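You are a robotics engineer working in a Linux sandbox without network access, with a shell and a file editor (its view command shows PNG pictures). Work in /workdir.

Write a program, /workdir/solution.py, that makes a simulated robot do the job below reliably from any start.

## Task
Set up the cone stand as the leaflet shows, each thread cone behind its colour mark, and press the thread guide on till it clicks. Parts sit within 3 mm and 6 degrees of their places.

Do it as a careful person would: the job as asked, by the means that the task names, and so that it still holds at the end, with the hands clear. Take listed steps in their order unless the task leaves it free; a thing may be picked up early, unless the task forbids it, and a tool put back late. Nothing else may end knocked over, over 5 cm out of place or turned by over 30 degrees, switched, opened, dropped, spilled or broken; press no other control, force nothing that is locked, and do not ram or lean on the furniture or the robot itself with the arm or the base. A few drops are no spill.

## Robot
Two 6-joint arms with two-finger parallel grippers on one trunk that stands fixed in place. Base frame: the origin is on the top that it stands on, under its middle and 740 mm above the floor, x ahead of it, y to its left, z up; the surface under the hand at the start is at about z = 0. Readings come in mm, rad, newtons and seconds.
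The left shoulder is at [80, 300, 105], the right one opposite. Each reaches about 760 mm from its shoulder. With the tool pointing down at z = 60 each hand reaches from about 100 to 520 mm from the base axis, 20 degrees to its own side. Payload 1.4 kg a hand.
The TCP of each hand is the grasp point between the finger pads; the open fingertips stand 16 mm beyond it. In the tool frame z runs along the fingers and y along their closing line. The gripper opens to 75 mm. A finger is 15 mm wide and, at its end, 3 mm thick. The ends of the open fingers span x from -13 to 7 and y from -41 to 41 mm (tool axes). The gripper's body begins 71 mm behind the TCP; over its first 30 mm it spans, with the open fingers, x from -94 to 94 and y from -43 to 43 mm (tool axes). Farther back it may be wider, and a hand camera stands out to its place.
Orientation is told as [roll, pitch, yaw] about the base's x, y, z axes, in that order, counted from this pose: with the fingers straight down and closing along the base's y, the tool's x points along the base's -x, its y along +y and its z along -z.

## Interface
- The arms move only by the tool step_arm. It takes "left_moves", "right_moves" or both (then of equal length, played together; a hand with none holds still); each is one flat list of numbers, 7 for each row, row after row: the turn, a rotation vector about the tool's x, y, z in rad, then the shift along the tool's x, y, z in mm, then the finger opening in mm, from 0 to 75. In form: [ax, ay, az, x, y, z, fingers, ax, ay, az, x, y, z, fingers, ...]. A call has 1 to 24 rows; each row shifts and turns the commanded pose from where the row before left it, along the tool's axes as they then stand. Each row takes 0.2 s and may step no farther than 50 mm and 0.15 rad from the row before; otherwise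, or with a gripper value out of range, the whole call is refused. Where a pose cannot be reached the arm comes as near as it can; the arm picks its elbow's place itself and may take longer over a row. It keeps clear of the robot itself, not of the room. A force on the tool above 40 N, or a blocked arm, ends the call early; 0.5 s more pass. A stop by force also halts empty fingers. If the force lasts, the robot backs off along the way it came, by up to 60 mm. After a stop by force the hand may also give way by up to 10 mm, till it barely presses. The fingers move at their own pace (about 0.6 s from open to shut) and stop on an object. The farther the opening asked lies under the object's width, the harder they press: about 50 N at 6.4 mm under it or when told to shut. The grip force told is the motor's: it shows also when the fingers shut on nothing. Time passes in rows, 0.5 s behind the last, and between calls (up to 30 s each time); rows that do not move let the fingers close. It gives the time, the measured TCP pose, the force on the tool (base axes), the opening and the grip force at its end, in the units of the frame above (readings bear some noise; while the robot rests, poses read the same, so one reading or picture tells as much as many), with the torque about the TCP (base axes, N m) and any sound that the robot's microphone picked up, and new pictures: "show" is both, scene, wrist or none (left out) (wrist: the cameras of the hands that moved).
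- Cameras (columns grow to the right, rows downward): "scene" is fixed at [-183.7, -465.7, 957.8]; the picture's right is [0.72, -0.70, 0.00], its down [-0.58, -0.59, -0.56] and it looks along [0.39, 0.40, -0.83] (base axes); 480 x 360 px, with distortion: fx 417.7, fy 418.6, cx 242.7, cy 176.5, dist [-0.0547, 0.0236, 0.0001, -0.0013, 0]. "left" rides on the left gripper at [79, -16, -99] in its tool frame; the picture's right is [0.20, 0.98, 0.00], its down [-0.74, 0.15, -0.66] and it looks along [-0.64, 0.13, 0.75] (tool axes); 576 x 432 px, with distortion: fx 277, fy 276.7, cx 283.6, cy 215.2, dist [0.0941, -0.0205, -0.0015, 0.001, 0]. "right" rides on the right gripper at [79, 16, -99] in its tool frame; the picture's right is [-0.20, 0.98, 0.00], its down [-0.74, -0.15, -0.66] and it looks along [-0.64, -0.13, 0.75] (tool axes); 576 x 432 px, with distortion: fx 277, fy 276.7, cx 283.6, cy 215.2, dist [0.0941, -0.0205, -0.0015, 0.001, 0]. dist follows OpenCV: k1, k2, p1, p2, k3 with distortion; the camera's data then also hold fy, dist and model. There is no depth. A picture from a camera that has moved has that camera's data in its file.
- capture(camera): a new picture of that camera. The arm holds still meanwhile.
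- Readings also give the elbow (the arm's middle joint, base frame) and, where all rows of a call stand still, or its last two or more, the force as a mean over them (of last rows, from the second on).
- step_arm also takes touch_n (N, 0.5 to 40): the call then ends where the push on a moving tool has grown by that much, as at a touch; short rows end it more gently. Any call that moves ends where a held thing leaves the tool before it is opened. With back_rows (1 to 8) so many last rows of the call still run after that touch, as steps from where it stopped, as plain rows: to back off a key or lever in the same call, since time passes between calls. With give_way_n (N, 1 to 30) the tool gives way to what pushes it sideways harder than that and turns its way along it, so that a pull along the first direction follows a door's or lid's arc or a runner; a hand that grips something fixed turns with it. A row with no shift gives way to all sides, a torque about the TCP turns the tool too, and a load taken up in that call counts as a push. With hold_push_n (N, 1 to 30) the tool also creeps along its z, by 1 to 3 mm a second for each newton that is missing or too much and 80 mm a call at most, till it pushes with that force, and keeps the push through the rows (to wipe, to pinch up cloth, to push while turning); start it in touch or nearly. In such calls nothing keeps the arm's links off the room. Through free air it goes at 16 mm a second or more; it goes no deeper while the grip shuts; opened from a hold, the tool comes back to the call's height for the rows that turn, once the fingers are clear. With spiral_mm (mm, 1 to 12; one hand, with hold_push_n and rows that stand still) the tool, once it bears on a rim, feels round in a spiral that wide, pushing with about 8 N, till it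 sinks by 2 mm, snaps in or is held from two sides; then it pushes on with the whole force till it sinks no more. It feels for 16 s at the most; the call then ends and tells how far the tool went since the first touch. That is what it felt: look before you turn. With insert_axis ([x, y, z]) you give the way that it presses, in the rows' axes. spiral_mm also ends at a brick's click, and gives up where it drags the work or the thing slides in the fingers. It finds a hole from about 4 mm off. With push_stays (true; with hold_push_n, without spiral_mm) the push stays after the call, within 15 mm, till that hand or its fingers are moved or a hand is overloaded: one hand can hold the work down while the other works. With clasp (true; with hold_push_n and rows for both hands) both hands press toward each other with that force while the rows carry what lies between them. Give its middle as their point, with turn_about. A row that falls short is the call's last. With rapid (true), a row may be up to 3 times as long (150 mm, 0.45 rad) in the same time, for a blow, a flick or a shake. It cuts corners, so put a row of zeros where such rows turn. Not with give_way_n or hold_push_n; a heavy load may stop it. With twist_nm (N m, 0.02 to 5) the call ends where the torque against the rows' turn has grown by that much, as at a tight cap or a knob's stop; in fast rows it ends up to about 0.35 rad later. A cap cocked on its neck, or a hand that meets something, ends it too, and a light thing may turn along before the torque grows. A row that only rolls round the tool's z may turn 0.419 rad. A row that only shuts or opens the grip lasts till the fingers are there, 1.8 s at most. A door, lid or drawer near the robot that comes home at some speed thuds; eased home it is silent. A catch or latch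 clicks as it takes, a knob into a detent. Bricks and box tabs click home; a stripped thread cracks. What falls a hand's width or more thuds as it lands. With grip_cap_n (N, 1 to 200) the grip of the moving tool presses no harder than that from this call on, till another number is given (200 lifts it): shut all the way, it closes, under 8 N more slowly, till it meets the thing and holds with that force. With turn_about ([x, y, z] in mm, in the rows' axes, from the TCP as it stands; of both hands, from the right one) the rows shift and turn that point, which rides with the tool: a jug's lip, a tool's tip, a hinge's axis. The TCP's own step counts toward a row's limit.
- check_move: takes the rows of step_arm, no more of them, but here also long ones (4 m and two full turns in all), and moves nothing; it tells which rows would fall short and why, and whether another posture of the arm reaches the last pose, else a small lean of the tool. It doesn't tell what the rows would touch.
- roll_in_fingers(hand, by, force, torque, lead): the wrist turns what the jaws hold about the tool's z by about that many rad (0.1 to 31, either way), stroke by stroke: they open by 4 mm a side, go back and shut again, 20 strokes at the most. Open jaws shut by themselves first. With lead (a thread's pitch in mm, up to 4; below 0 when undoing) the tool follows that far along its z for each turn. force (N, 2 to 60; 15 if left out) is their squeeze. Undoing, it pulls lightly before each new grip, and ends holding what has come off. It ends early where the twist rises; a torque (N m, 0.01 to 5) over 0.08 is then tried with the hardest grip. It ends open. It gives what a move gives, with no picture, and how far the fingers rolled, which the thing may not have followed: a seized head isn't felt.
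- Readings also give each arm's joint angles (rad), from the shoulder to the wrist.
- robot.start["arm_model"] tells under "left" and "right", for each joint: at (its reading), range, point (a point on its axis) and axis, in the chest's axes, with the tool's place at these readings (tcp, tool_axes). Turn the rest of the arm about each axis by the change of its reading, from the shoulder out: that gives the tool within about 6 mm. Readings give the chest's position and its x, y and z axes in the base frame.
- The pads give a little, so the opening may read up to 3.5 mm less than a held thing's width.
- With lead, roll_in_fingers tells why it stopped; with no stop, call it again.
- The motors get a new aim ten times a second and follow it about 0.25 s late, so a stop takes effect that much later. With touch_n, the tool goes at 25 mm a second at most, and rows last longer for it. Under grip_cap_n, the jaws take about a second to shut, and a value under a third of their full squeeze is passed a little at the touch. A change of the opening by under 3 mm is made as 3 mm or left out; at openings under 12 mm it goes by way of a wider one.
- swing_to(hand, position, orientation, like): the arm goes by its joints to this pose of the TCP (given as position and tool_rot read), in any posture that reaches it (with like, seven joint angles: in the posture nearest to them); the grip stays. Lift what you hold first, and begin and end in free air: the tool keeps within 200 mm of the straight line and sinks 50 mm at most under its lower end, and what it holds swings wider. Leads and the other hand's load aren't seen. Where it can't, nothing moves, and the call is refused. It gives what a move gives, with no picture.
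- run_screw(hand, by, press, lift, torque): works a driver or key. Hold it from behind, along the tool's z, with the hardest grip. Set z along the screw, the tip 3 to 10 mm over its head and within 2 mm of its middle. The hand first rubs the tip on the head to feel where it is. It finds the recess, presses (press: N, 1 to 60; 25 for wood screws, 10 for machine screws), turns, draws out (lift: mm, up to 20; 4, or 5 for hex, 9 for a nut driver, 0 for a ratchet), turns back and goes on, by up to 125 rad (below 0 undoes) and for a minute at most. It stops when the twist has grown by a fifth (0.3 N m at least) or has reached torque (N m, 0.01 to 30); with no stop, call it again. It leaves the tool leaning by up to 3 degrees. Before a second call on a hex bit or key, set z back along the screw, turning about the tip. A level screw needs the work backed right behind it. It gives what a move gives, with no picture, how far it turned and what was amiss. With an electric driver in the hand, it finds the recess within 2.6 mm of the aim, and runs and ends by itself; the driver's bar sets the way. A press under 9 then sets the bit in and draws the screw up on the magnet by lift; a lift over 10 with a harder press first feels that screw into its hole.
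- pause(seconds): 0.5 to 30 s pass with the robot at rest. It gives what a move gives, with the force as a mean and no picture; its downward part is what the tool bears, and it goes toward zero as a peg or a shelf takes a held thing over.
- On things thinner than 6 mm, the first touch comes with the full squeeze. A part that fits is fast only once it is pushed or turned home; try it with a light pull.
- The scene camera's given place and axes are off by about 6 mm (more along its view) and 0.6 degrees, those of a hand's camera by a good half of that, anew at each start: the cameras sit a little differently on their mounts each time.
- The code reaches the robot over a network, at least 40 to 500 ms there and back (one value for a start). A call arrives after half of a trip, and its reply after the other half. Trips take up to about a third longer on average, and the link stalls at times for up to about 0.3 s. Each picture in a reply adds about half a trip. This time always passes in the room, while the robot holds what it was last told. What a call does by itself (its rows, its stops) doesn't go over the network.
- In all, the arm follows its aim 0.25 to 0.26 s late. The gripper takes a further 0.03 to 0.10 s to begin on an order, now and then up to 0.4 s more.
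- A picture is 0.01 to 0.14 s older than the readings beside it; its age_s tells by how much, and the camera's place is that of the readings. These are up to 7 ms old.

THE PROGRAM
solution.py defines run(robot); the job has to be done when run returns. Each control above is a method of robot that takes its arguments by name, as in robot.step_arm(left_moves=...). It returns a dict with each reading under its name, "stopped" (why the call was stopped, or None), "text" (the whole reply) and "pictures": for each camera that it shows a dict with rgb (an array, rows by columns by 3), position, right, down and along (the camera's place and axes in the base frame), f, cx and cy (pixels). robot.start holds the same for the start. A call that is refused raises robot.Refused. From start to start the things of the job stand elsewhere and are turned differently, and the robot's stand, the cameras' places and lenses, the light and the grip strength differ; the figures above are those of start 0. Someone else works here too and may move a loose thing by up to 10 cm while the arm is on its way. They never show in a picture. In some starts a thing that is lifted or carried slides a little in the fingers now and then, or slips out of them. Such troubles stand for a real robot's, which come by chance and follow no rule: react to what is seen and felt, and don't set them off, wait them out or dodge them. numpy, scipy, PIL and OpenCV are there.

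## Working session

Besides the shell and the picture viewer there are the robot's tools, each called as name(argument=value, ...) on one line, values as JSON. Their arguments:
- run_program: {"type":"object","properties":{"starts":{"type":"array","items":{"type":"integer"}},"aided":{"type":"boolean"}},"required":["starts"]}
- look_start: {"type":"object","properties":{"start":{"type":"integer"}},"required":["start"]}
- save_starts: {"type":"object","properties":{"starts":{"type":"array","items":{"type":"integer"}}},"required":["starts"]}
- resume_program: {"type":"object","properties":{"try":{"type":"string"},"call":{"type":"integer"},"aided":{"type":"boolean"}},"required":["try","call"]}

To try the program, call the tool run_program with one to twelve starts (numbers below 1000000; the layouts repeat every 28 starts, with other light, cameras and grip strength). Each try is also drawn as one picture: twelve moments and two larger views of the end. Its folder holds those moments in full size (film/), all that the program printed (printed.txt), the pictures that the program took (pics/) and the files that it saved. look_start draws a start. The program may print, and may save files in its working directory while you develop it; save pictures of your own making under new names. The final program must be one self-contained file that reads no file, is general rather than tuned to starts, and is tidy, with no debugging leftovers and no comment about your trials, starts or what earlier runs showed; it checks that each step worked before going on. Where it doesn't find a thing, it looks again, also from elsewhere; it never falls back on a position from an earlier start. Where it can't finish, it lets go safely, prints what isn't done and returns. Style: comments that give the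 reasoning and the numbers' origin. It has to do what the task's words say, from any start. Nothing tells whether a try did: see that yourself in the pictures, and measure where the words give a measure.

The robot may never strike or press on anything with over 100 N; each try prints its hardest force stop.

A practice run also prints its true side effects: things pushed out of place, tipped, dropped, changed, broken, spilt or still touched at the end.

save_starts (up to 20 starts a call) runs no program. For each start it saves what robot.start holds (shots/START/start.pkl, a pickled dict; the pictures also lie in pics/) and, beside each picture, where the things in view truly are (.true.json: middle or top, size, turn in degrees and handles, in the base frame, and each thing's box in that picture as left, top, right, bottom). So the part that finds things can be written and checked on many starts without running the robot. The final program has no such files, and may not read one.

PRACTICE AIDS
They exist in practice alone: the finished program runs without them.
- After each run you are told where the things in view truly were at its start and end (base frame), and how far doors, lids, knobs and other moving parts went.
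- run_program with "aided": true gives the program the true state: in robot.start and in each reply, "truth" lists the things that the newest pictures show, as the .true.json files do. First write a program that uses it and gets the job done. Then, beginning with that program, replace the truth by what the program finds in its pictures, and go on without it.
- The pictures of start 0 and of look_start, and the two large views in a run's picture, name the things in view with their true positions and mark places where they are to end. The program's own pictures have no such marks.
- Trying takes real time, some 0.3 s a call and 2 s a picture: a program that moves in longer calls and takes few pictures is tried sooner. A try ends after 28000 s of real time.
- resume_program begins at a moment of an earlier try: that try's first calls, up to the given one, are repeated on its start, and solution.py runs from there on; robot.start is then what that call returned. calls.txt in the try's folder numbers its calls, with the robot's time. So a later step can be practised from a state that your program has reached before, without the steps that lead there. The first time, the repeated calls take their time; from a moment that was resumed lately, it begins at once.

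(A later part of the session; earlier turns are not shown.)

```bash
cd /workdir && cat src/c_vision.py
```

```text
# ---------------------------------------------------------------- pictures and outline fitting

FAINTEST = 0.02            # contrast of the faintest edge that counts; grain and wood figure stay under it
BLEED = 0.45               # pixels by which a bright ground eats into the outline of a dark part
EITHER = (0, 0, 0)         # the tone of bare metal, which may be lighter or darker than what is behind it

# Colours are told by three sums of log R, G, B: brightness, blue over red, green over both. Counted from those of
# the table's wood in the same picture, they don't depend on exposure or cast, and the last two not on shade either.
HUE_AXES = np.array([[1 / 3, -1, -0.5], [1 / 3, 0, 1], [1 / 3, 1, -0.5]], np.float32)
WOOD_HUE = (-0.52, 0.045)
LOOKS = {"dark": ((-0.65, 0.46, -0.06), (1.1, 0.3, 0.15)),       # middle and spread
         "pale": ((0.4, 0.37, -0.03), (0.8, 0.22, 0.15)),
         "metal": ((0.0, 0.3, -0.045), (2.0, 0.33, 0.06)),
         "timber": ((0.3, 0.09, 0.04), (2.0, 0.16, 0.04)),
         "yellow": ((-0.37, -1.24, 0.56), (1.5, 0.6, 0.35)),
         "green": ((-0.55, 0.62, 0.53), (1.5, 0.45, 0.3)),
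         "red": ((-0.8, -0.77, -0.65), (1.5, 0.5, 0.4)),
         "blue": ((-0.58, 1.35, -0.15), (1.5, 0.55, 0.3))}


def ahead_of_lens(c, near=8.0):
    """A convex solid in camera coordinates, cut off just in front of the lens."""
    front = c[:, 2] > near
    if front.all() or not front.any():
        return c[front]
    a, b = c[front][:, None], c[~front][None]
    cut = a + (b - a) * ((a[..., 2] - near) / (a[..., 2] - b[..., 2] + 1e-9))[..., None]
    return np.vstack([c[front], cut.reshape(-1, 3)])


def silhouette(c, step):
    """Points on the outline of a convex solid, `step` rad apart, and the outline's direction there."""
    c = ahead_of_lens(c)
    if len(c) < 3:
        return np.zeros((0, 3)), np.zeros((0, 3))
    hull = cv2.convexHull((1000 * c[:, :2] / c[:, 2:]).astype(np.float32), returnPoints=False).ravel()
    a, b = c[hull], c[np.roll(hull, -1)]
    ends = np.r_[0, np.cumsum(norm(unit(a) - unit(b)) + 1e-9)]
    count = max(8, int(ends[-1] / step))
    at = (np.arange(count) + 0.5) * ends[-1] / count
    k = np.searchsorted(ends, at) - 1
    t = (at - ends[k]) / (ends[k + 1] - ends[k])
    t = t * norm(a)[k] / (t * norm(a)[k] + (1 - t) * norm(b)[k])
    return a[k] + (b - a)[k] * t[:, None], unit(b - a)[k]


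class View:
    """A picture, the camera pose believed for it, and the part of it that the robot itself does not cover."""

    def __init__(self, picture, camera):
        self.camera = camera
        self.rgb = cv2.GaussianBlur(np.asarray(picture["rgb"], np.float32), (0, 0), 0.6)
        self.size = np.array(self.rgb.shape[1::-1])
        self.focal = np.array([picture["f"], picture.get("fy", picture["f"])], float)
        self.centre = np.array([picture["cx"], picture["cy"]], float)
        self.dist = np.array(picture.get("dist", np.zeros(5)), float)
        self.free = np.zeros(self.rgb.shape[:2], np.uint8)
        self.free[4:-4, 4:-4] = 1

    def pixels(self, c):
        n = c[..., :2] / np.maximum(c[..., 2:], 1.0)
        x, y = n[..., 0], n[..., 1]
        k1, k2, p1, p2, k3 = self.dist
        r = np.minimum(x * x + y * y, 2.0)     # the polynomial holds only as far as the picture's corners
        radial = 1 + r * (k1 + r * (k2 + r * k3))
        bent = np.stack([x * radial + 2 * p1 * x * y + p2 * (r + 2 * x * x),
                         y * radial + 2 * p2 * x * y + p1 * (r + 2 * y * y)], -1)
        return bent * self.focal + self.centre

    def local(self, points):
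        return apply(inverse(self.camera), points)

    def lookup(self, image, c):
        """An image's values at points in camera coordinates; those at its corner for points behind the lens."""
        p = (np.clip(self.pixels(c), 0, self.size - 1) * (c[..., 2:] > 9)).round().astype(int)
        return image[p[..., 1], p[..., 0]]

    def colours(self, pixels):
        p = pixels.astype(np.float32)
        return cv2.remap(self.rgb, p[..., 0], p[..., 1], cv2.INTER_LINEAR, borderMode=cv2.BORDER_REPLICATE)

    def likeness(self, look):
        """An image of how much each pixel has a look (see LOOKS): +1 fully, -1 not at all, 0 where the robot is."""
        hues = cv2.GaussianBlur(np.log(self.rgb + 8) @ HUE_AXES, (0, 0), 1.0)
        sample = hues[::3, ::3][self.free[::3, ::3] > 0]
        wood = sample[(np.abs(sample[:, 1:] - WOOD_HUE) < (0.25, 0.12)).all(1)]
        reference = np.median(wood, 0) if len(wood) > 200 else np.r_[np.median(sample[:, 0]), WOOD_HUE]
        middle, width = LOOKS[look]
        return np.clip(3 * (1 - norm((hues - reference - middle) / width)), -1, 1) * self.free

    def blot(self, image, solids, margin):
        """Clears the image where these solids show, and `margin` pixels round them."""
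        for solid in solids:
            rim = silhouette(self.local(solid), 0.03)[0]
            if len(rim):
                polygon = np.clip(self.pixels(rim), -3000, 3000).round().astype(np.int32)
                cv2.fillPoly(image, [polygon], 0)
                cv2.polylines(image, [polygon], True, 0, 2 * margin)
        return image


class Outline:
    """The outline of a convex solid or face. `tone` weighs R, G, B so that the inside is the higher.

    `greyer` adds the ratio of blue to red, which tells grey things from wood and ignores their shadows and ribs.
    """

    def __init__(self, points, tone, weight=1.0, keep=None, facing=None, greyer=0.0):
        self.points, self.weight = points, weight
        self.tone = np.r_[np.divide(tone, np.abs(tone).sum() or 1), greyer]
        self.keep = keep          # picks, from points and the eye in the thing's axes, those on real edges
        self.facing = facing      # a face shows only from the side of this normal


def hidden(points, eye, screens):
    """Which points are behind a screen, or before one that looks the same. A screen is (faces, pose, alike)."""
    result = np.zeros(len(points), bool)
    for faces, place, alike in screens:
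        normals = faces[:, :3] @ place[:3, :3].T
        outside = normals @ (eye - where(place)) + faces[:, 3]
        rate = (points - eye) @ normals.T
        t = -outside / np.where(np.abs(rate) < 1e-9, 1e-9, rate)
        leave = np.minimum(np.where(rate >= 0, t, np.inf).min(1), np.inf if alike else 1 - 4 / norm(points - eye))
        result |= np.where(rate < 0, t, 0).max(1) < leave
    return result


class Edges:
    """Points on a thing's outlines, as one view should show them."""

    def __init__(self, view, outlines, place, screens=()):
        to_camera = inverse(view.camera) @ place
        back = inverse(to_camera)
        eye, rows = where(back), [np.zeros((0, 11))]
        for line in outlines:
            if line.facing is None or unit(eye - line.points.mean(0)) @ line.facing > 0.15:
                c, along = silhouette(apply(to_camera, line.points), 4 / view.focal[0])
                keep = line.keep(apply(back, c), eye) if line.keep and len(c) else np.ones(len(c), bool)
                rows.append(np.c_[c, along, np.tile([*line.tone, line.weight], (len(c), 1))][keep])
        rows = np.vstack(rows)
        rows = rows[view.lookup(view.free, rows[:, :3]) > 0]
        rows = rows[~hidden(apply(view.camera, rows[:, :3]), where(view.camera), screens)]
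        c = rows[:, :3]
        self.view, self.tone, self.weight, self.pixels = view, rows[:, 6:10], rows[:, 10], view.pixels(c)
        self.tangent = unit(view.pixels(c + 0.1 * rows[:, 3:6]) - self.pixels)
        self.outward = self.tangent[:, ::-1] * (1, -1)
        per_mm = np.stack([((view.pixels(c + 0.05 * axis) - self.pixels) * self.outward).sum(1) / 0.05
                           for axis in to_camera[:3, :3].T], 1)
        self.slopes = np.c_[np.cross(apply(back, c), per_mm), per_mm]    # outward pixels per unit of a step

    def consensus(self, contrast, roughness, reach):
        """How far out each edge lies if the whole outline is shifted to where it fits best.

        That is where it meets the most contrast, and where no edges of the ground run on into it.
        """
        shifts = grid(*[np.arange(-reach, reach + 1)] * 2)
        shifts = shifts[norm(shifts) <= reach]
        strength = np.tanh(cv2.GaussianBlur(contrast, (5, 1), 1.0).clip(0) / (3 * FAINTEST)) - np.tanh(roughness / (3 * FAINTEST))
        outs = self.outward @ shifts.T
        score = self.weight @ np.take_along_axis(strength, outs.round().astype(int) + reach, 1) / self.weight.sum()
        return outs[:, (score - 0.15 * (norm(shifts) / reach) ** 2).argmax(), None]

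    def measure(self, reach, whole=False):
        """How far out each edge truly lies (pixels), and whether one was found within reach.

        Matching the outline as a `whole` first keeps a thin thing's one side from being taken for its other.
        """
        if not len(self.pixels):
            return np.zeros(0), np.zeros(0, bool)
        s = np.arange(-reach - 2, reach + 3.0)
        across = self.pixels[:, None] + s[None, :, None] * self.outward[:, None]
        colours = sum(self.view.colours(across + k * self.tangent[:, None]) for k in (-1.2, 0, 1.2)) / 3
        grey = np.log((colours[..., 2] + 8) / (colours[..., 0] + 8)) * colours.mean((1, 2))[:, None]
        change, level = colours[:, :-2] - colours[:, 2:], (colours[:, :-2] + colours[:, 2:]).mean(2) + 30
        fall = np.where(self.tone[:, :3].any(1)[:, None], np.einsum("nsc,nc->ns", change, self.tone[:, :3]),
                        np.abs(change).mean(2)) + self.tone[:, 3:] * (grey[:, :-2] - grey[:, 2:])
        contrast = (fall / level)[:, 1:-1]
        peak = (fall[:, 1:-1] >= fall[:, :-2]) & (fall[:, 1:-1] > fall[:, 2:]) & (contrast > FAINTEST)
        odd = s[2:-2] / reach
        if whole:
            inside = across[:, 2:-2] - 3 * self.outward[:, None]
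            one, other = (self.view.colours(inside + k * self.tangent[:, None]) for k in (-1.5, 1.5))
            roughness = np.abs(one - other).mean(2) / ((one + other).mean(2) + 30)
            odd = (s[2:-2] - self.consensus(contrast, roughness, reach)) / 3
        merit = peak * (np.abs(odd) < 2) * np.sqrt(np.clip(contrast, 0, 0.3)) * np.exp(-0.5 * odd ** 2)
        k, n = merit.argmax(1) + 1, np.arange(len(fall))
        before, at, after = fall[n, k - 1], fall[n, k], fall[n, k + 1]
        fraction = 0.5 * (before - after) / np.minimum(before - 2 * at + after, -1e-6)
        return s[k + 1] + np.clip(fraction, -0.5, 0.5) + BLEED * (self.tone[:, 3] > 0), merit.max(1) > 0


class Thing:
    """A kind of thing at a pose that is known to within the covariance `doubt`."""

    def __init__(self, kind, place, doubt=None, seat=None):
        self.kind, self.place, self.doubt = kind, place, doubt
        self.seat = seat                      # for a part that is mounted, its pose on the base
        self.shown, self.count = 0, 0         # how many of its outline points a fit sought, and found in place
        self.support = 0.0                    # the share of those found

    @property
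    def convincing(self):
        """Whether a fit found the thing. A base that is off along its length would still meet its long edges."""
        return self.count >= 20 and self.support > (0.75 if self.kind.name == "base" and self.shown > 150 else 0.5)

    def solids(self):
        return [apply(self.place, s) for s in self.kind.solids]


VIEW_DOUBT = spread(0.3, 2.0)      # how far two calibrated views may disagree about a thing
SWELL = 0.25                       # pixels by which blur may widen or narrow a thing; so size tells little of distance


def fit(views, things, others=(), reaches=(9, 6, 3, 2), whole=0):
    """Refines some things' poses on their edges and returns them as new things, in the first view's frame.

    A thing with a seat rides on the first thing, and counts toward its support. Each further view may be a little
    off as a whole; what it then tells is how the things lie to each other. The first `whole` rounds match outlines
    as a whole.
    """
    count, pivot = len(things), things[0].place
    riding = np.array([t.seat is not None for t in things])
    guesses = [t.place if t.seat is None else t.seat for t in things] + [pivot] * len(views[1:])
    doubts = [t.doubt for t in things] + [VIEW_DOUBT] * len(views[1:])
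    prior, poses = np.linalg.inv(block_diag(*doubts, SWELL ** 2 * np.eye(count * len(views)))), np.array(guesses)

    def places():
        return np.where(riding[:, None, None], poses[0] @ poses[:count], poses[:count])

    for number, reach in enumerate(reaches):
        slopes, columns, now = [], [], places()
        for v, view in enumerate(views):
            shift = poses[count + v - 1] @ inverse(pivot) if v else HERE
            scene = [(t.kind, shift @ p) for t, p in [*zip(things, now), *((t, t.place) for t in others)]]
            for k, (kind, place) in enumerate(scene[:count]):
                edges = Edges(view, kind.outlines, place, kind.screens(view, place, scene[:k] + scene[k + 1:]))
                slope = np.zeros((len(edges.weight), len(poses), 6))
                slope[:, k] = edges.slopes * (1, 1, not kind.round, 1, 1, 1)
                if riding[k]:
                    slope[:, 0] = edges.slopes @ carried(poses[k])
                if v:
                    slope[:, count + v - 1] = edges.slopes @ carried(inverse(pivot) @ now[k])
                slopes.append(slope.reshape(-1, 6 * len(poses)))
                columns.append((*edges.measure(reach, number < whole), edges.weight, np.full(len(slope), k)))
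        slope = np.c_[np.vstack(slopes), block_diag(*[np.ones((len(s), 1)) for s in slopes])]
        offset, seen, weight, owner = map(np.concatenate, zip(*columns))
        step, drift = np.zeros(len(prior)), np.r_[step_between(np.array(guesses), poses).ravel(), np.zeros(len(slopes))]
        for scale in reach * np.array([1.0, 0.5, 0.3, 0.22, 0.22]):
            trust = seen * weight / (1 + ((offset - slope @ step) / scale) ** 2) ** 2
            trust = trust / (0.5 + 0.15 * reach) ** 2     # neighbouring points err together
            information = (slope.T * trust) @ slope + prior
            step = np.linalg.solve(information, (slope.T * trust) @ offset - prior @ drift)
        poses = nudged(poses, step[:6 * len(poses)].reshape(-1, 6))
    met, doubt = seen & (np.abs(offset - slope @ step) < 0.9), np.linalg.inv(information)
    results = [Thing(t.kind, place, doubt[6 * k:6 * k + 6, 6 * k:6 * k + 6]) for k, (t, place) in enumerate(zip(things, places()))]
    for k, result in enumerate(results):
        mine = (owner == k) | (riding[owner] & (k == 0))
        result.shown, result.count = mine.sum(), (met & mine).sum()
        result.support = weight[met & mine].sum() / max(weight[mine].sum(), 1e-9)
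    return results


def clearest(views, corners, count):
    """The indices of those views that show the most of some points, from nearest."""
    merits = np.array([v.lookup(v.free, v.local(corners)).mean() / norm(corners.mean(0) - where(v.camera)) for v in views])
    return [k for k in np.argsort(-merits)[:count] if merits[k] > 0.4 * merits.max()]


def sweep(views, images, kind, stances, spots, apart):
    """Rough poses, best first, at which the images (+1 like the kind, -1 unlike, 0 unknown) show its shape.

    Poses at one spot differ by the angle `apart` at least.
    """
    scores, pitch = np.zeros((len(stances), len(spots))), kind.pitch
    cells = np.unique((spots / (10 * pitch)).round(), axis=0, return_inverse=True)[1].ravel()
    shapes = [(core, 1 / len(kind.cores)) for core in kind.cores] + [(hole, -0.25) for hole in kind.holes]
    for cell in range(cells.max(initial=-1) + 1):      # the outline hardly changes within a cell
        near = cells == cell
        places = shifted(stances, spots[near].mean(0))
        chosen = clearest(views, apply(places[::7], np.vstack(kind.cores)).reshape(-1, 3), 3)
        for view, image in ((views[v], images[v]) for v in chosen):
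            shifts = ((spots[near] - spots[near].mean(0)) @ view.camera[:3, :3])[:, None]
            for k, to_camera in enumerate(inverse(view.camera) @ places):
                for shape, weight in shapes:
                    rim, along = silhouette(apply(to_camera, shape), 2.5 * pitch / norm(where(to_camera)))
                    if len(rim):
                        out = 0.8 * pitch * unit(np.cross(along, rim))
                        contrast = view.lookup(image, rim - out + shifts) - view.lookup(image, rim + out + shifts)
                        scores[k, near] += weight * contrast.mean(1) / (len(chosen) + 0.5)
    while scores.size and scores.max() > 0.1:
        k, n = np.unravel_index(scores.argmax(), scores.shape)
        yield shifted(stances[k], spots[n])
        similar = norm(step_between(stances[k], stances)[:, :3]) < apart
        scores[np.ix_(similar, norm(spots - spots[n]) < 4 * pitch)] = 0
```

```bash
cd /workdir && cat src/d_things.py
```

```text
# ---------------------------------------------------------------- the things (origin: middle of the underside)

DARK = (-1, -1, -1)


class Kind:
    """What all things of one kind share.

    `solids` are kept clear of; the first `flat` of them are supports that lie on the table and hide nothing.
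    `cores` have the kind's `look` and `holes` don't; they serve to find it, in steps of `pitch` mm.
    `outlines` serve to measure it. `stances` are the ways in which it may rest, at about one of the `levels`.
    `turns` map it onto itself; `lookalikes` don't, but give it much the same outline.
    """

    def __init__(self, name, look, solids, outlines, cores=None, holes=(), flat=0, stances=(HERE,), levels=(0,),
                 turns=1, lookalikes=(), pitch=4.0):
        self.name, self.look, self.solids, self.outlines, self.levels = name, look, solids, outlines, levels
        self.cores, self.holes, self.flat, self.pitch = solids[:1] if cores is None else cores, holes, flat, pitch
        self.stances, self.turns, self.round = np.array(stances), about(UP, circle(turns)), turns > 4
        self.lookalikes = lookalikes
        self.faces = [np.unique(ConvexHull(s).equations.round(3), axis=0) for s in solids[flat:]]
        corners = np.vstack(self.cores)
        self.middle = (corners.min(0) + corners.max(0)) / 2
        self.radius = norm(np.vstack(solids) - self.middle).max()

    def screens(self, view, place, others):
        """What may hide this thing's outlines: its own solids (shrunk by 1 mm) and others near the line of sight."""
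        result = [(faces + (0, 0, 0, 1.0), place, False) for faces in self.faces]
        sight = apply(place, self.middle) - where(view.camera)
        for kind, other in others:
            to = apply(other, kind.middle) - where(view.camera)
            if norm(unit(to) - unit(sight)) < 1.2 * (kind.radius / norm(to) + self.radius / norm(sight)):
                result += [(faces - (0, 0, 0, 1.5), other, kind.look == self.look == "dark") for faces in kind.faces]
        return result

    def headed(self, stance):
        """A stance in all the headings that look different: 15 degrees apart, or 5 if a core is long."""
        poses = about(UP, circle(24 if np.ptp(np.vstack(self.cores), axis=0).max() < 120 else 72)) @ stance
        alike = [k for k, p in enumerate(poses) if k and norm(step_between(p, stance @ self.turns)[:, :3]).min() < 0.01]
        return poses[:min(alike, default=None)]

    def nearest(self, place, other):
        """Of the poses that look like `place`, the one that is turned least from `other`."""
        if self.round:
            return place @ about(UP, yaw_of(inverse(place) @ other))
        alike = place @ self.turns
        return alike[norm(step_between(alike, other)[:, :3]).argmin()]


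class Grip:
    """A way to hold a part: the tool's pose in the part's axes, and the part's width between the fingers."""

    def __init__(self, spot, tool, touch, width, cost=0.0):
        self.tool = pose(spot) @ tool @ pose(np.negative(touch))     # `touch`, in tool axes, meets the part's `spot`
        self.width, self.cost = width, cost


class Part(Kind):
    """A kind of thing that the robot handles.

    `depth`: how far it slides onto its seat. `squeeze`: the grip force. `play`: how much wider the fingers open.
    `shut` is the opening asked for in a grip, and `held` the part's shape then.
    """

    def __init__(self, *args, grips, depth, squeeze, play, levels=(5,), **options):
        super().__init__(*args, levels=levels, **options)
        self.depth, self.squeeze, self.play, self.shut, self.held = depth, squeeze, play, 0, self
        tools = np.array([g.tool for g in grips])
        gaps = Obstacles(self.solids).gap([apply(tools, s) for s in palm_solids(1) + palm_solids(-1)])
        self.grips = [g for g, gap in zip(grips, gaps) if gap > 3]


def lying(angle, height, length):
    """The stance of a round part on its side."""
    return about(Y, angle * DEG, (0, 0, height)) @ pose((0, 0, -length / 2))


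def tilt_cost(tilt):
    """Up to 30 degrees the camera looks well down on the part; beyond that its view gets too flat."""
    return (max(0, tilt - 25) / 14) ** 2 + (max(0, 10 - tilt) / 25) ** 2


def slanted(height, touch, width, tilts, yaw=0.0, cost=0.0):
    return [Grip(height * UP, aimed(yaw, t * DEG), touch, width, cost + tilt_cost(t)) for t in tilts]


def pad():
    """The fingertips' lowest corner stays 2 mm over the pad's underside, and 2.5 mm to the side of its middle.

    Felt gives way in the grip and turns oval; 10 mm of that make some 4 N, which is ample for a few grams.
    """
    grips = [Grip((-2.5, 0, 2), aimed(0, t * DEG), FINGERTIP, 59, tilt_cost(t)) for t in (5, 12, 18, 24, 30, 36)]
    solid, rim = lathe((29.5, 0), (29.5, 8), count=24), lathe((29.5, 0.7), (29.5, 7.3))
    part = Part("felt pad", "dark", [solid], [Outline(rim, DARK, greyer=1.5)], turns=24, levels=(15, 4), grips=grips,
                depth=72, squeeze=12, play=10)
    part.shut = 49
    oval = (1, part.shut / 59, 1)
    part.held = Kind(part.name, "dark", [solid * oval], turns=24,
                     outlines=[Outline(rim * oval, DARK, greyer=1.5), Outline(lathe((3.5, 8)) * oval, DARK, 2, facing=UP)])
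    return part


def holder():
    """Its eight fins make a ragged outline, which therefore counts less than its round foot and bore."""
    whole = lathe((18, 0), (18, 2.5), (14.2, 36), (12, 42))
    outlines = [Outline(whole, DARK, keep=lambda p, eye: p[:, 2] < 4, greyer=2),
                Outline(whole, DARK, 0.5, keep=lambda p, eye: p[:, 2] >= 4, greyer=2),
                Outline(lathe((3.27, 42.7)), DARK, facing=UP), Outline(lathe((3.27, 0)), DARK, facing=-UP)]
    return Part("cone holder", "dark", [lathe((18, 0), (14.5, 36), (12.3, 42), count=16)], outlines, turns=24,
                stances=(HERE, lying(95, 16, 42)), lookalikes=[about(X, np.pi, 42 * UP)], depth=64, squeeze=15, play=16,
                grips=slanted(22, (1, 0, 9), 32, (-60, -45, -30, 0, 10, 18, 25, 32, 40, 48, 60, 75, 90)))


THREADS = {"yellow": (0.5, 0.5, -1), "green": (-1, 1, 0), "red": (1, -1, 0), "blue": (-1, 0, 1)}    # their tones


def cone(colour):
    thread = ((27, 7.5), (20.8, 89.2), (19.6, 95))
    outlines = [Outline(lathe(*thread), THREADS[colour], keep=lambda p, eye: p[:, 2] < 92),
                Outline(lathe((9.8, 106)), DARK, facing=UP),
                Outline(lathe((14.15, 95), (12.1, 106)), (0, 0, 1), keep=lambda p, eye: p[:, 2] > 96)]
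    solids = [lathe((27, 0), *thread, count=16), lathe((14.15, 95), (12.1, 106), count=12)]
    grips = slanted(74, (1, 0, 8), 44, (-45, -30, 0, 10, 18, 25, 32, 40, 48)) + slanted(55, (1, 0, 8), 47, (-60, -45, 45, 60, 90))
    return Part(colour + " thread cone", colour, solids, outlines, cores=[lathe(*thread, count=16)], turns=24,
                stances=(HERE, lying(94.3, 23.5, 106)), pitch=5.5, grips=grips, depth=64, squeeze=25, play=14)


def mast():
    """Its faces mirror much the same colour, so only its silhouette shows. Both ends are chamfered."""
    bar = block(14, 8, 0, 196)
    outline = Outline(np.vstack([block(14, 8, 2, 194), block(12, 6, 0, 196)]), EITHER)
    grips = [g for height, cost in ((183, 0), (165, 0.1), (135, 0.5)) for yaw, width in ((0, 8), (np.pi / 2, 14))
             for g in slanted(height, (0, 0, 6), width, (10, 20, 30, 40, 50, 60, 75, 90), yaw, cost)]
    grips += [Grip((0, 3, height), aimed(np.pi / 2, t * DEG), (-5.1, 0, 16), 14, 3 + tilt_cost(t))     # for when it lies flat
              for height in (180, 150) for t in (55, 65, 77, 90)]
    for grip in grips:      # the other hand's camera guides the mast, so a flat view of it does less harm
        grip.cost *= 0.2
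    part = Part("mast", "metal", [bar], [outline], turns=2, pitch=3.0, grips=grips, depth=28, squeeze=40, play=18,
                stances=(HERE, about(X, np.pi / 2, (0, 98, 4))))
    part.turns = np.concatenate([part.turns, about(X, np.pi, 196 * UP) @ part.turns])    # both ends are alike
    return part


HUB_TOP = 26.5


def guide():
    """It is held by its rod, beside the hub: so the hand may lean any way, as it must to reach the mast's top."""
    hub, height = block(23.5, 19.45, 0, HUB_TOP), 23.5
    rods = [along_x(lathe((2, a), (2, b), count=8)) + height * UP for a, b in ((-140, -70), (-70, -12), (12, 70), (70, 140))]
    eyelets = [block(14, 14, 17, 22) + u * X for u in SPINDLES]
    rod = along_x(lathe((2, -140), (2, 140), count=12)) + height * UP
    outlines = [Outline(hub, DARK, greyer=1.5), Outline(rod, EITHER, 0.5, keep=lambda p, eye: np.abs(p[:, 0]) > 16)]
    grips = [Grip((25, 0, height), about(X, lean * DEG) @ aimed(0, tilt * DEG), (1, 0, 10), 4,
                  max(0, abs(lean) - 45) / 30 + tilt / 100)
             for lean in (-90, -75, -60, -48, -36, -24, -12, 0, 12, 24, 36, 48, 60, 75, 90) for tilt in (0, 16, 30)]
    return Part("thread guide", "dark", [hub] + rods + eyelets, outlines, turns=2, pitch=3.0, grips=grips, depth=18,
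                squeeze=50, play=12, stances=(HERE, about(X, np.pi / 2, (0, 13, 10)), about(X, np.pi, HUB_TOP * UP)))


SPINDLES = (-132, -54, 54, 132)       # along the base's x; the colour marks lie on their -y side
PLATE_TOP, SOCKET_TOP, SPINDLE_TOP = 12.0, 39.6, 84.0


def marks():
    return [block(31.8, 10.85, PLATE_TOP) + (u, -38.4, 0) for u in SPINDLES]


def base(colours=None):
    """Each mark shows best in the channel that its colour lacks; until the colours are read, all channels count."""
    plate, socket = rounded(343.4, 95.6, 16.4, 2.6, 11.3), block(23.55, 19.5, PLATE_TOP, SOCKET_TOP)
    spindles = [lathe((3, PLATE_TOP), (3, 81), (1.3, SPINDLE_TOP), count=12) + u * X for u in SPINDLES]
    lacks = {"yellow": (0, 0, -1), "green": (-1, 0, 0), "red": (0, -1, 0), "blue": (-1, 0, 0)}
    outlines = [Outline(plate, (-0.4, 0, 1), 0.7, keep=lambda p, eye: p[:, 2] > 10.5),
                Outline(rounded(343.7, 95.25, 16.4, 3.1, 11.6), (-0.7, 0, 1), 0.2, keep=lambda p, eye: p[:, 2] < 5),
                Outline(socket, DARK), Outline(block(14.2, 8.2, SOCKET_TOP), DARK, facing=UP)]
    outlines += [Outline(m, lacks[colours[k]] if colours else DARK) for k, m in enumerate(marks())]
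    outlines += [Outline(s, EITHER, 0.3) for s in spindles]
    return Kind("base", "pale", [block(344, 96, 0, PLATE_TOP), socket] + spindles, outlines, [plate],
                [socket] + marks(), flat=1, pitch=6.0)


BOARD_TOP = 8.0


def board(name, width, depth, pegs, turns):
    """A wooden tray. The edges of its top are the ones to see: on the far side as outline, on the near side as ridge."""
    slab = block(width, depth, 0, BOARD_TOP)
    outlines = [Outline(block(width, depth, BOARD_TOP + 0.3), (0, 1, 0))]
    return Kind(name, "timber", [slab] + pegs, outlines, flat=1, turns=turns, pitch=7.0)


# The pad tray has a 3 x 3 grid of places, 76 mm apart: four pads on pedestals, four bare pegs, the mast's socket.
PAD_PLACES = np.array([(-76, -76, 15), (0, -76, 15), (76, -76, 15), (-76, 0, 15)], float)
BARE_PEGS = np.array([(0, 0, 0), (76, 0, 0), (-76, 76, 0), (0, 76, 0)], float)
MAST_PLACE = np.array([76, 76, BOARD_TOP])


def tray():
    pegs = [lathe((2.7, BOARD_TOP), (2.7, 25), count=8) + (x, y, 0) for x, y, _ in (*PAD_PLACES, *BARE_PEGS)]
    return board("pad tray", 224, 224, pegs + [block(24, 20, 0, 26) + MAST_PLACE], 1)


def full_tray():
    """The tray with its pads on: their pattern is easy to find, and it tells which way round the tray lies."""
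    pads = [PAD.outlines[0].points + p for p in PAD_PLACES]
    solids = TRAY.solids[:1] + [PAD.solids[0] + p for p in PAD_PLACES] + [MAST.solids[0] + MAST_PLACE]
    return Kind("pad tray", "dark", solids, TRAY.outlines + [Outline(p, DARK, greyer=1.5) for p in pads], pads, flat=1, pitch=8.0)


def leaflet():
    """An A3 sheet that leans back by 27 degrees; the origin is the middle of its lower edge."""
    sheet = np.array([(x, y, z) for x, z in ((0, 0), (134, 265)) for y in (-210, 210)], float)
    lower = np.minimum(sheet, (50.6, 999, 100))
    return Kind("leaflet", "pale", [np.vstack([sheet, sheet[:2] + 193 * X])],
                [Outline(sheet, (-0.5, 0, 1), keep=lambda p, eye: p[:, 2] < 60)], [lower], pitch=12.0)


PAD, HOLDER, MAST, GUIDE = pad(), holder(), mast(), guide()
CONES = {colour: cone(colour) for colour in THREADS}
TRAY = tray()
FULL_TRAY, LEAFLET = full_tray(), leaflet()
CONE_TRAY = board("cone tray", 190, 190, [], 4)
REST = board("guide rest", 90, 56, [block(14, 8, BOARD_TOP, 27)], 2)
```

```bash
cd /workdir && cat src/e_plans.py
```

```text
# ---------------------------------------------------------------- planning

BACK_OFF = 55.0      # the open hand comes and goes along its fingers by this much
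LIFT = 35.0          # takes any part off its peg or out of its socket (26 mm at most)
HOVER = 24.0         # a part waits this far over the tip of its seat to be measured
SUNK = 2.5           # flat supports count as this much lower, since fingertips must come close to them
ROOMY = 20.0         # the gap wanted on the way between places


class Scene:
    """The arms and all things known, with the questions of where a hand may go."""

    def __init__(self, arms):
        self.arms, self.things = arms, []
        self.stand = None         # the base, once it is found
        self.stand_found = True   # whether it was in its place when last looked for
        self.floor = 0.0          # the level up to which things may reach that are not known, or have been moved
        self.walls = []
        self.setbacks = []        # tool poses at which something went wrong; others are preferred
        self.random = np.random.default_rng(0)

    def of(self, kind):
        return [t for t in self.things if t.kind is kind]

    def update(self):
        """Mounted parts go with the base, and held ones with their hand."""
        for thing in self.things:
            if thing.seat is not None:
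                thing.place = self.stand.place @ thing.seat
        for arm in self.arms:
            if arm.load:
                arm.load.place = arm.tool @ inverse(arm.grip.tool)

    def loose(self):
        return [t for t in self.things if all(t is not arm.load for arm in self.arms)]

    def assembly(self):
        """The base and those mounted parts whose outlines help to locate it."""
        return [self.stand] + [t for t in self.things if t.seat is not None and t.kind.look != "dark"]

    def other(self, arm):
        return self.arms[arm is self.arms[0]]

    def fixtures(self, without=()):
        """The things, the arms' feet, and the pole of the scene camera between them."""
        solids = [lathe((50, 0), (50, 700), count=8) - 20 * X]
        solids += [lathe((55, 0), (55, 140), count=8) + arm.chain.foot for arm in self.arms]
        for thing in self.loose():
            if thing not in without:
                solids += [s - SUNK * UP * (k < thing.kind.flat) for k, s in enumerate(thing.solids())]
        return solids

    def obstacles(self, arm=None, without=(), also=()):
        """What a hand must keep clear of; given an arm, the other arm as it stands is among it."""
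        solids = self.fixtures(without) + self.walls + [block(3000, 3000, -100, -SUNK), *also]
        if arm:
            other = self.other(arm)
            solids += [b[0] for b in other.bodies(other.q[None])]
        return Obstacles(solids)

    def gaps(self, arm, q, obstacles):
        """For each posture, the gap to the obstacles and the height over what may stand unknown on the table."""
        bodies = arm.bodies(q)
        gap = np.minimum(obstacles.gap(bodies), arm.load_gap(q) if arm.load else FAR)
        return np.stack([gap, np.concatenate(bodies, 1)[..., 2].min(1) - self.floor], -1)

    def way(self, arm, goal):
        """Joint angles from where the arm is to `goal`, clear of everything; None if no such way is found.

        Tried are the straight way in joint space and ways bent at two points: first by raising the whole arm about
        its shoulder, then at random round the best so far.
        """
        start, obstacles = arm.q, self.obstacles(arm)
        length = norm((goal - start) * JOINT_REACH)
        t = np.linspace(0, 1, int(length / 22) + 10)
        t = 0.5 * t + 0.5 * t * t * (3 - 2 * t)         # gentler at both ends
        bends = np.array([np.interp(t, (0, 0.22, 0.78, 1), hat) for hat in ((0, 1, 0, 0), (0, 0, 1, 0))]).T
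        ends, ramp = self.gaps(arm, np.array([start, goal]), obstacles), 0.3 * length * t[:, None]
        wanted = np.minimum(ROOMY, np.minimum(ends[0] + ramp, ends[1] + ramp[::-1])).ravel()
        rooms = np.minimum(0.02, arm.room(np.array([start, goal])).min() - 1e-6)
        raises = np.zeros((16, 2, 6))
        raises[..., 1] = -grid((0.0, 0.1, 0.22, 0.4), (0.0, 0.1, 0.22, 0.4))
        best, best_cost, best_short = None, np.inf, np.inf
        for attempt in range(9):
            if attempt < 2:
                trials = raises[1:] if attempt else raises[:1]
            else:
                trials = best + self.random.normal(size=(24, 2, 6)) * (0.15, 0.15, 0.2, 0.2, 0.15, 0.15) * (0.6 + attempt % 2)
            paths = start + np.outer(t, goal - start) + bends @ trials
            short = np.maximum(0, wanted - self.gaps(arm, paths.reshape(-1, 6), obstacles).reshape(len(paths), -1))
            cost = (short ** 2).sum(1) + 0.2 * norm(np.diff(paths, axis=1) * JOINT_REACH).sum(1)
            cost = cost + 1e6 * (arm.room(paths).min(1) < rooms)
            if cost.min() < best_cost:
                k = cost.argmin()
                best, best_cost, path = trials[k], cost[k], paths[k]
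                best_short = (short[k] / np.maximum(wanted, 6)).max() if best_cost < 1e6 else np.inf
            if best_short < (0.15 if attempt < 3 else 0.4):
                break
        return path[1:] if best_short < 0.6 else None

    def viewpoints(self, arm, point, distance, seen=(), through=(), also=(), across=None, steep=0.65):
        """Joint angles from which the arm's camera has a free view of a point, best first.

        The point is put into the near half of the picture, which the fingers leave free. The things in `through`
        don't count as blocking the view, and the solids in `also` are kept clear of. Preferred are postures unlike
        those in `seen`, lines of sight 60 degrees off the direction `across`, and those whose sine is at least `steep`.
        """
        heading = np.arctan2(*(point - arm.chain.foot)[1::-1])
        yaw, tilt, roll, down, aside = self.random.uniform((-110, -20, -30, 3, -25), (110, 75, 30, 22, 25), (12000, 5)).T * DEG
        stretch = self.random.uniform(-0.25, 0.85, len(yaw))       # from 0.8 to 2.3 times the distance wished for
        tools = aimed(heading + yaw, tilt) @ about(X, roll)
        sight = unit(np.c_[np.tan(aside), -np.tan(down), np.ones(len(yaw))]) * distance * np.exp(stretch)[:, None]
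        tools = shifted(tools, point - where(tools @ arm.mount @ pose(sight)))
        eyes, q = where(tools @ arm.mount), arm.angles_for(tools)
        cost = arm.strain(tools) + 3 * stretch ** 2 + 5 * aside ** 2 + 6 * (down - 18 * DEG) ** 2 + 0.1 * norm(q - arm.q)
        cost += 4 * np.maximum(0, steep - unit(eyes - point)[:, 2])
        for earlier in seen:
            cost += 2.5 * np.exp(-(norm(q - earlier) / 0.6) ** 2)
        if across is not None:
            cost += 4 * (np.abs(unit((eyes - point) * (1, 1, 0)) @ across) - 0.5) ** 2
        order = np.argsort(cost)[:np.isfinite(cost).sum()]
        other, obstacles = self.other(arm), self.obstacles(arm, also=also)
        screens = Obstacles(self.fixtures(through) + [b[0] for b in other.bodies(other.q[None], loaded=False)])
        for batch in np.array_split(order, max(1, len(order) // 100)):
            if len(batch):
                line = np.stack([eyes[batch], point + 35 * unit(eyes[batch] - point)], 1)
                free = (self.gaps(arm, q[batch], obstacles).min(1) > ROOMY) & (screens.gap([line]) > 0)
                yield from q[batch[free]]

    def spare_places(self, thing, stances):
        """Poses on the bare table, within reach of both hands or where the part is, with room for it all round."""
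        spots = np.vstack([grid(np.arange(110, 450, 30), np.arange(-330, 331, 30), (0,)), where(thing.place) * (1, 1, 0)])
        places = shifted(stances[None], spots[:, None]).reshape(-1, 4, 4)
        fixtures, solids = Obstacles(self.fixtures([thing])), [apply(places, s) for s in thing.kind.solids]
        gaps = np.minimum(fixtures.gap(solids[:1]), 2 * fixtures.gap(solids))       # a rod may reach over a tray
        return places[gaps > 14], (FAR - gaps[gaps > 14]) / FAR

    def misgivings(self, tools):
        """A cost for tool poses that are like those of earlier setbacks."""
        steps = [step_between(tool, tools) * (4, 4, 4, 0.02, 0.02, 0.02) for tool in self.setbacks]
        return sum(2 * np.exp(-norm(step) ** 2) for step in steps)

    def route(self, thing, seat=None):
        """The next leg of the best way for a part to the pose `seat`, or else to the table; None if there is none."""
        kind = thing.kind
        yaws = about(UP, circle(12))
        standing = [] if kind is MAST else HERE[None] if kind.round else yaws[:6]      # the mast would topple
        toppled = [y @ s for s in kind.stances[1:2] for y in yaws]
        choices = [[], standing, [*standing, *toppled]]
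        if thing not in self.loose():       # if all else fails, it is put down as it hangs in the fingers
            choices.append(yaws @ shifted(thing.place, -where(thing.place) * (1, 1, 0) - np.vstack(thing.solids())[:, 2].min() * UP))
        for stances in choices:
            spare, crowding = self.spare_places(thing, np.reshape(stances, (-1, 4, 4)))
            holds = Holds(self, thing, np.concatenate([[thing.place, thing.place if seat is None else seat], spare]))
            goals = np.r_[False, seat is not None, [seat is None] * len(spare)].astype(bool)
            leg = holds.first_leg(np.r_[0, 0, RELAY_COST + crowding], goals)
            if leg and (len(stances) or leg.cost < RELAY_COST):
                break
        return leg

    def pressing(self, point):
        """The best arm and tool pose for pressing down on a point with shut fingers, or None."""
        ways = grid(circle(24), np.arange(0, 71, 10) * DEG)
        tools = pose(point) @ aimed(ways[:, 0], ways[:, 1]) @ pose(-FINGERTIP)
        raised, obstacles, options = shifted(tools, BACK_OFF * UP), self.obstacles(without=self.of(GUIDE) + self.of(MAST)), []
        for arm in self.arms:
            q = arm.angles_for(tools)
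            cost = arm.strain(tools, 0.07) + arm.strain(raised) + ways[:, 1] ** 2 + self.misgivings(tools)
            fine = (arm.room(q + HARDEST_PUSH * arm.yielding(q)) > 0) & (obstacles.gap(arm.bodies(q, 0)) > 15)
            options += [(c, arm, tool) for c, tool in zip(cost[fine], tools[fine]) if np.isfinite(c)]
        return min(options, key=lambda option: option[0])[1:] if options else None


Leg = namedtuple("Leg", "cost arm grip take give last")      # `take` and `give` are the tool's poses at its two ends
JOINT_REACH = np.array([400, 450, 350, 240, 170, 90])    # about how far the hand moves for a radian of each joint
RELAY_COST = 3.0                                         # as much as a grip with a very flat view


class Holds:
    """The costs of holding a part, by [place, arm, grip, turn]. Gaps are costly to check and added only on demand.

    Place 0 is where the part is, place 1 its seat, the others are on the table.
    """

    def __init__(self, scene, thing, places):
        kind, holders = thing.kind, [arm for arm in scene.arms if arm.load is thing]
        self.scene, self.kind, self.places = scene, kind, places
        self.grips = grips = [arm.grip for arm in holders] + kind.grips
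        self.obstacles, self.checked = scene.obstacles(without=[thing]), set()
        self.tools = places[:, None, None] @ kind.turns @ np.array([g.tool for g in grips])[:, None]
        self.rises = np.where(np.arange(len(places)) == 1, kind.depth + HOVER, LIFT)
        self.cost = np.full((len(places), 2) + self.tools.shape[1:3], np.inf)
        # A grip never comes out quite as planned, so plans keep a reserve that the grip in hand may use up.
        self.planned = np.arange(len(grips)) >= len(holders)
        for a, arm in enumerate(scene.arms):
            margins = np.zeros(self.tools.shape[:3]) + np.where(self.planned, 0.07, 0.015)[:, None]
            cost = arm.strain(self.tools, margins)
            near = np.isfinite(cost)
            for stop in self.stops(self.tools[near], self.rises[np.nonzero(near)[0]]):
                cost[near] += 0.5 * arm.strain(stop, margins[near])
            cost[near] += scene.misgivings(self.tools[near])
            self.cost[:, a] = cost + 0.3 * np.array([g.cost for g in grips])[:, None]
        self.cost[1:2] += np.array([g.cost for g in grips])[:, None]
        for arm in holders:       # a part in the hand can start out only as it is held
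            self.cost[0] = np.inf
            self.cost[0, scene.arms.index(arm), 0] = 0
            self.checked |= {(0, 0), (0, 1)}

    @staticmethod
    def stops(tools, rises):
        return tools @ pose(-BACK_OFF * UP), shifted(tools, np.multiply.outer(rises, UP))

    def check(self, p, a):
        """Adds the cost of narrow gaps at one place, for one arm; tells whether that was still to do."""
        if (p, a) in self.checked:
            return False
        self.checked.add((p, a))
        arm, cost = self.scene.arms[a], self.cost[p, a]
        for g, grip in enumerate(self.grips):
            near = np.isfinite(cost[g])
            if near.any():
                tools = shifted(self.tools[p, g, near], (0 if self.planned[g] else 6) * UP)
                backed, raised = self.stops(tools, self.rises[p])
                swept = arm.angles_for(np.concatenate([tools, tools @ pose(-BACK_OFF / 2 * UP), backed, raised]))
                bodies = arm.bodies(swept, grip.width + self.kind.play, loaded=False)
                gap = self.obstacles.gap(bodies).reshape(4, -1).min(0)
                cost[g, near] += np.where(gap > (1 if self.planned[g] else -2), 2 * np.maximum(0, 1 - gap / 12) ** 2, np.inf)
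        return True

    def first_leg(self, tolls, goals):
        """The first leg of the cheapest chain of up to four from place 0 to one of the goals, or None."""
        while True:
            cost = self.cost.min(3).reshape(len(self.places), -1)
            rest = np.where(goals, 0, np.inf)       # the cost from each place on
            links = []
            for _ in range(4):
                arrive = cost + (rest + tolls)[:, None]
                arrive[0] = np.inf
                through = cost + arrive.min(0)
                links.append((through.argmin(1), arrive.argmin(0)))
                rest = np.where(goals, 0, through.min(1))
            if not np.isfinite(rest[0]):
                return None
            legs, p = [], 0
            for ways, ends in links[::-1]:
                if not goals[p]:
                    legs.append((p, *divmod(ways[p], len(self.grips)), ends[ways[p]]))
                    p = legs[-1][3]
            if not any([self.check(place, a) for p, a, _, end in legs for place in (p, end)]):
                _, a, g, end = legs[0]
                take, give = (self.tools[p, g, self.cost[p, a, g].argmin()] for p in (0, end))
                return Leg(rest[0], self.scene.arms[a], self.grips[g], take, give, end == 1)
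```

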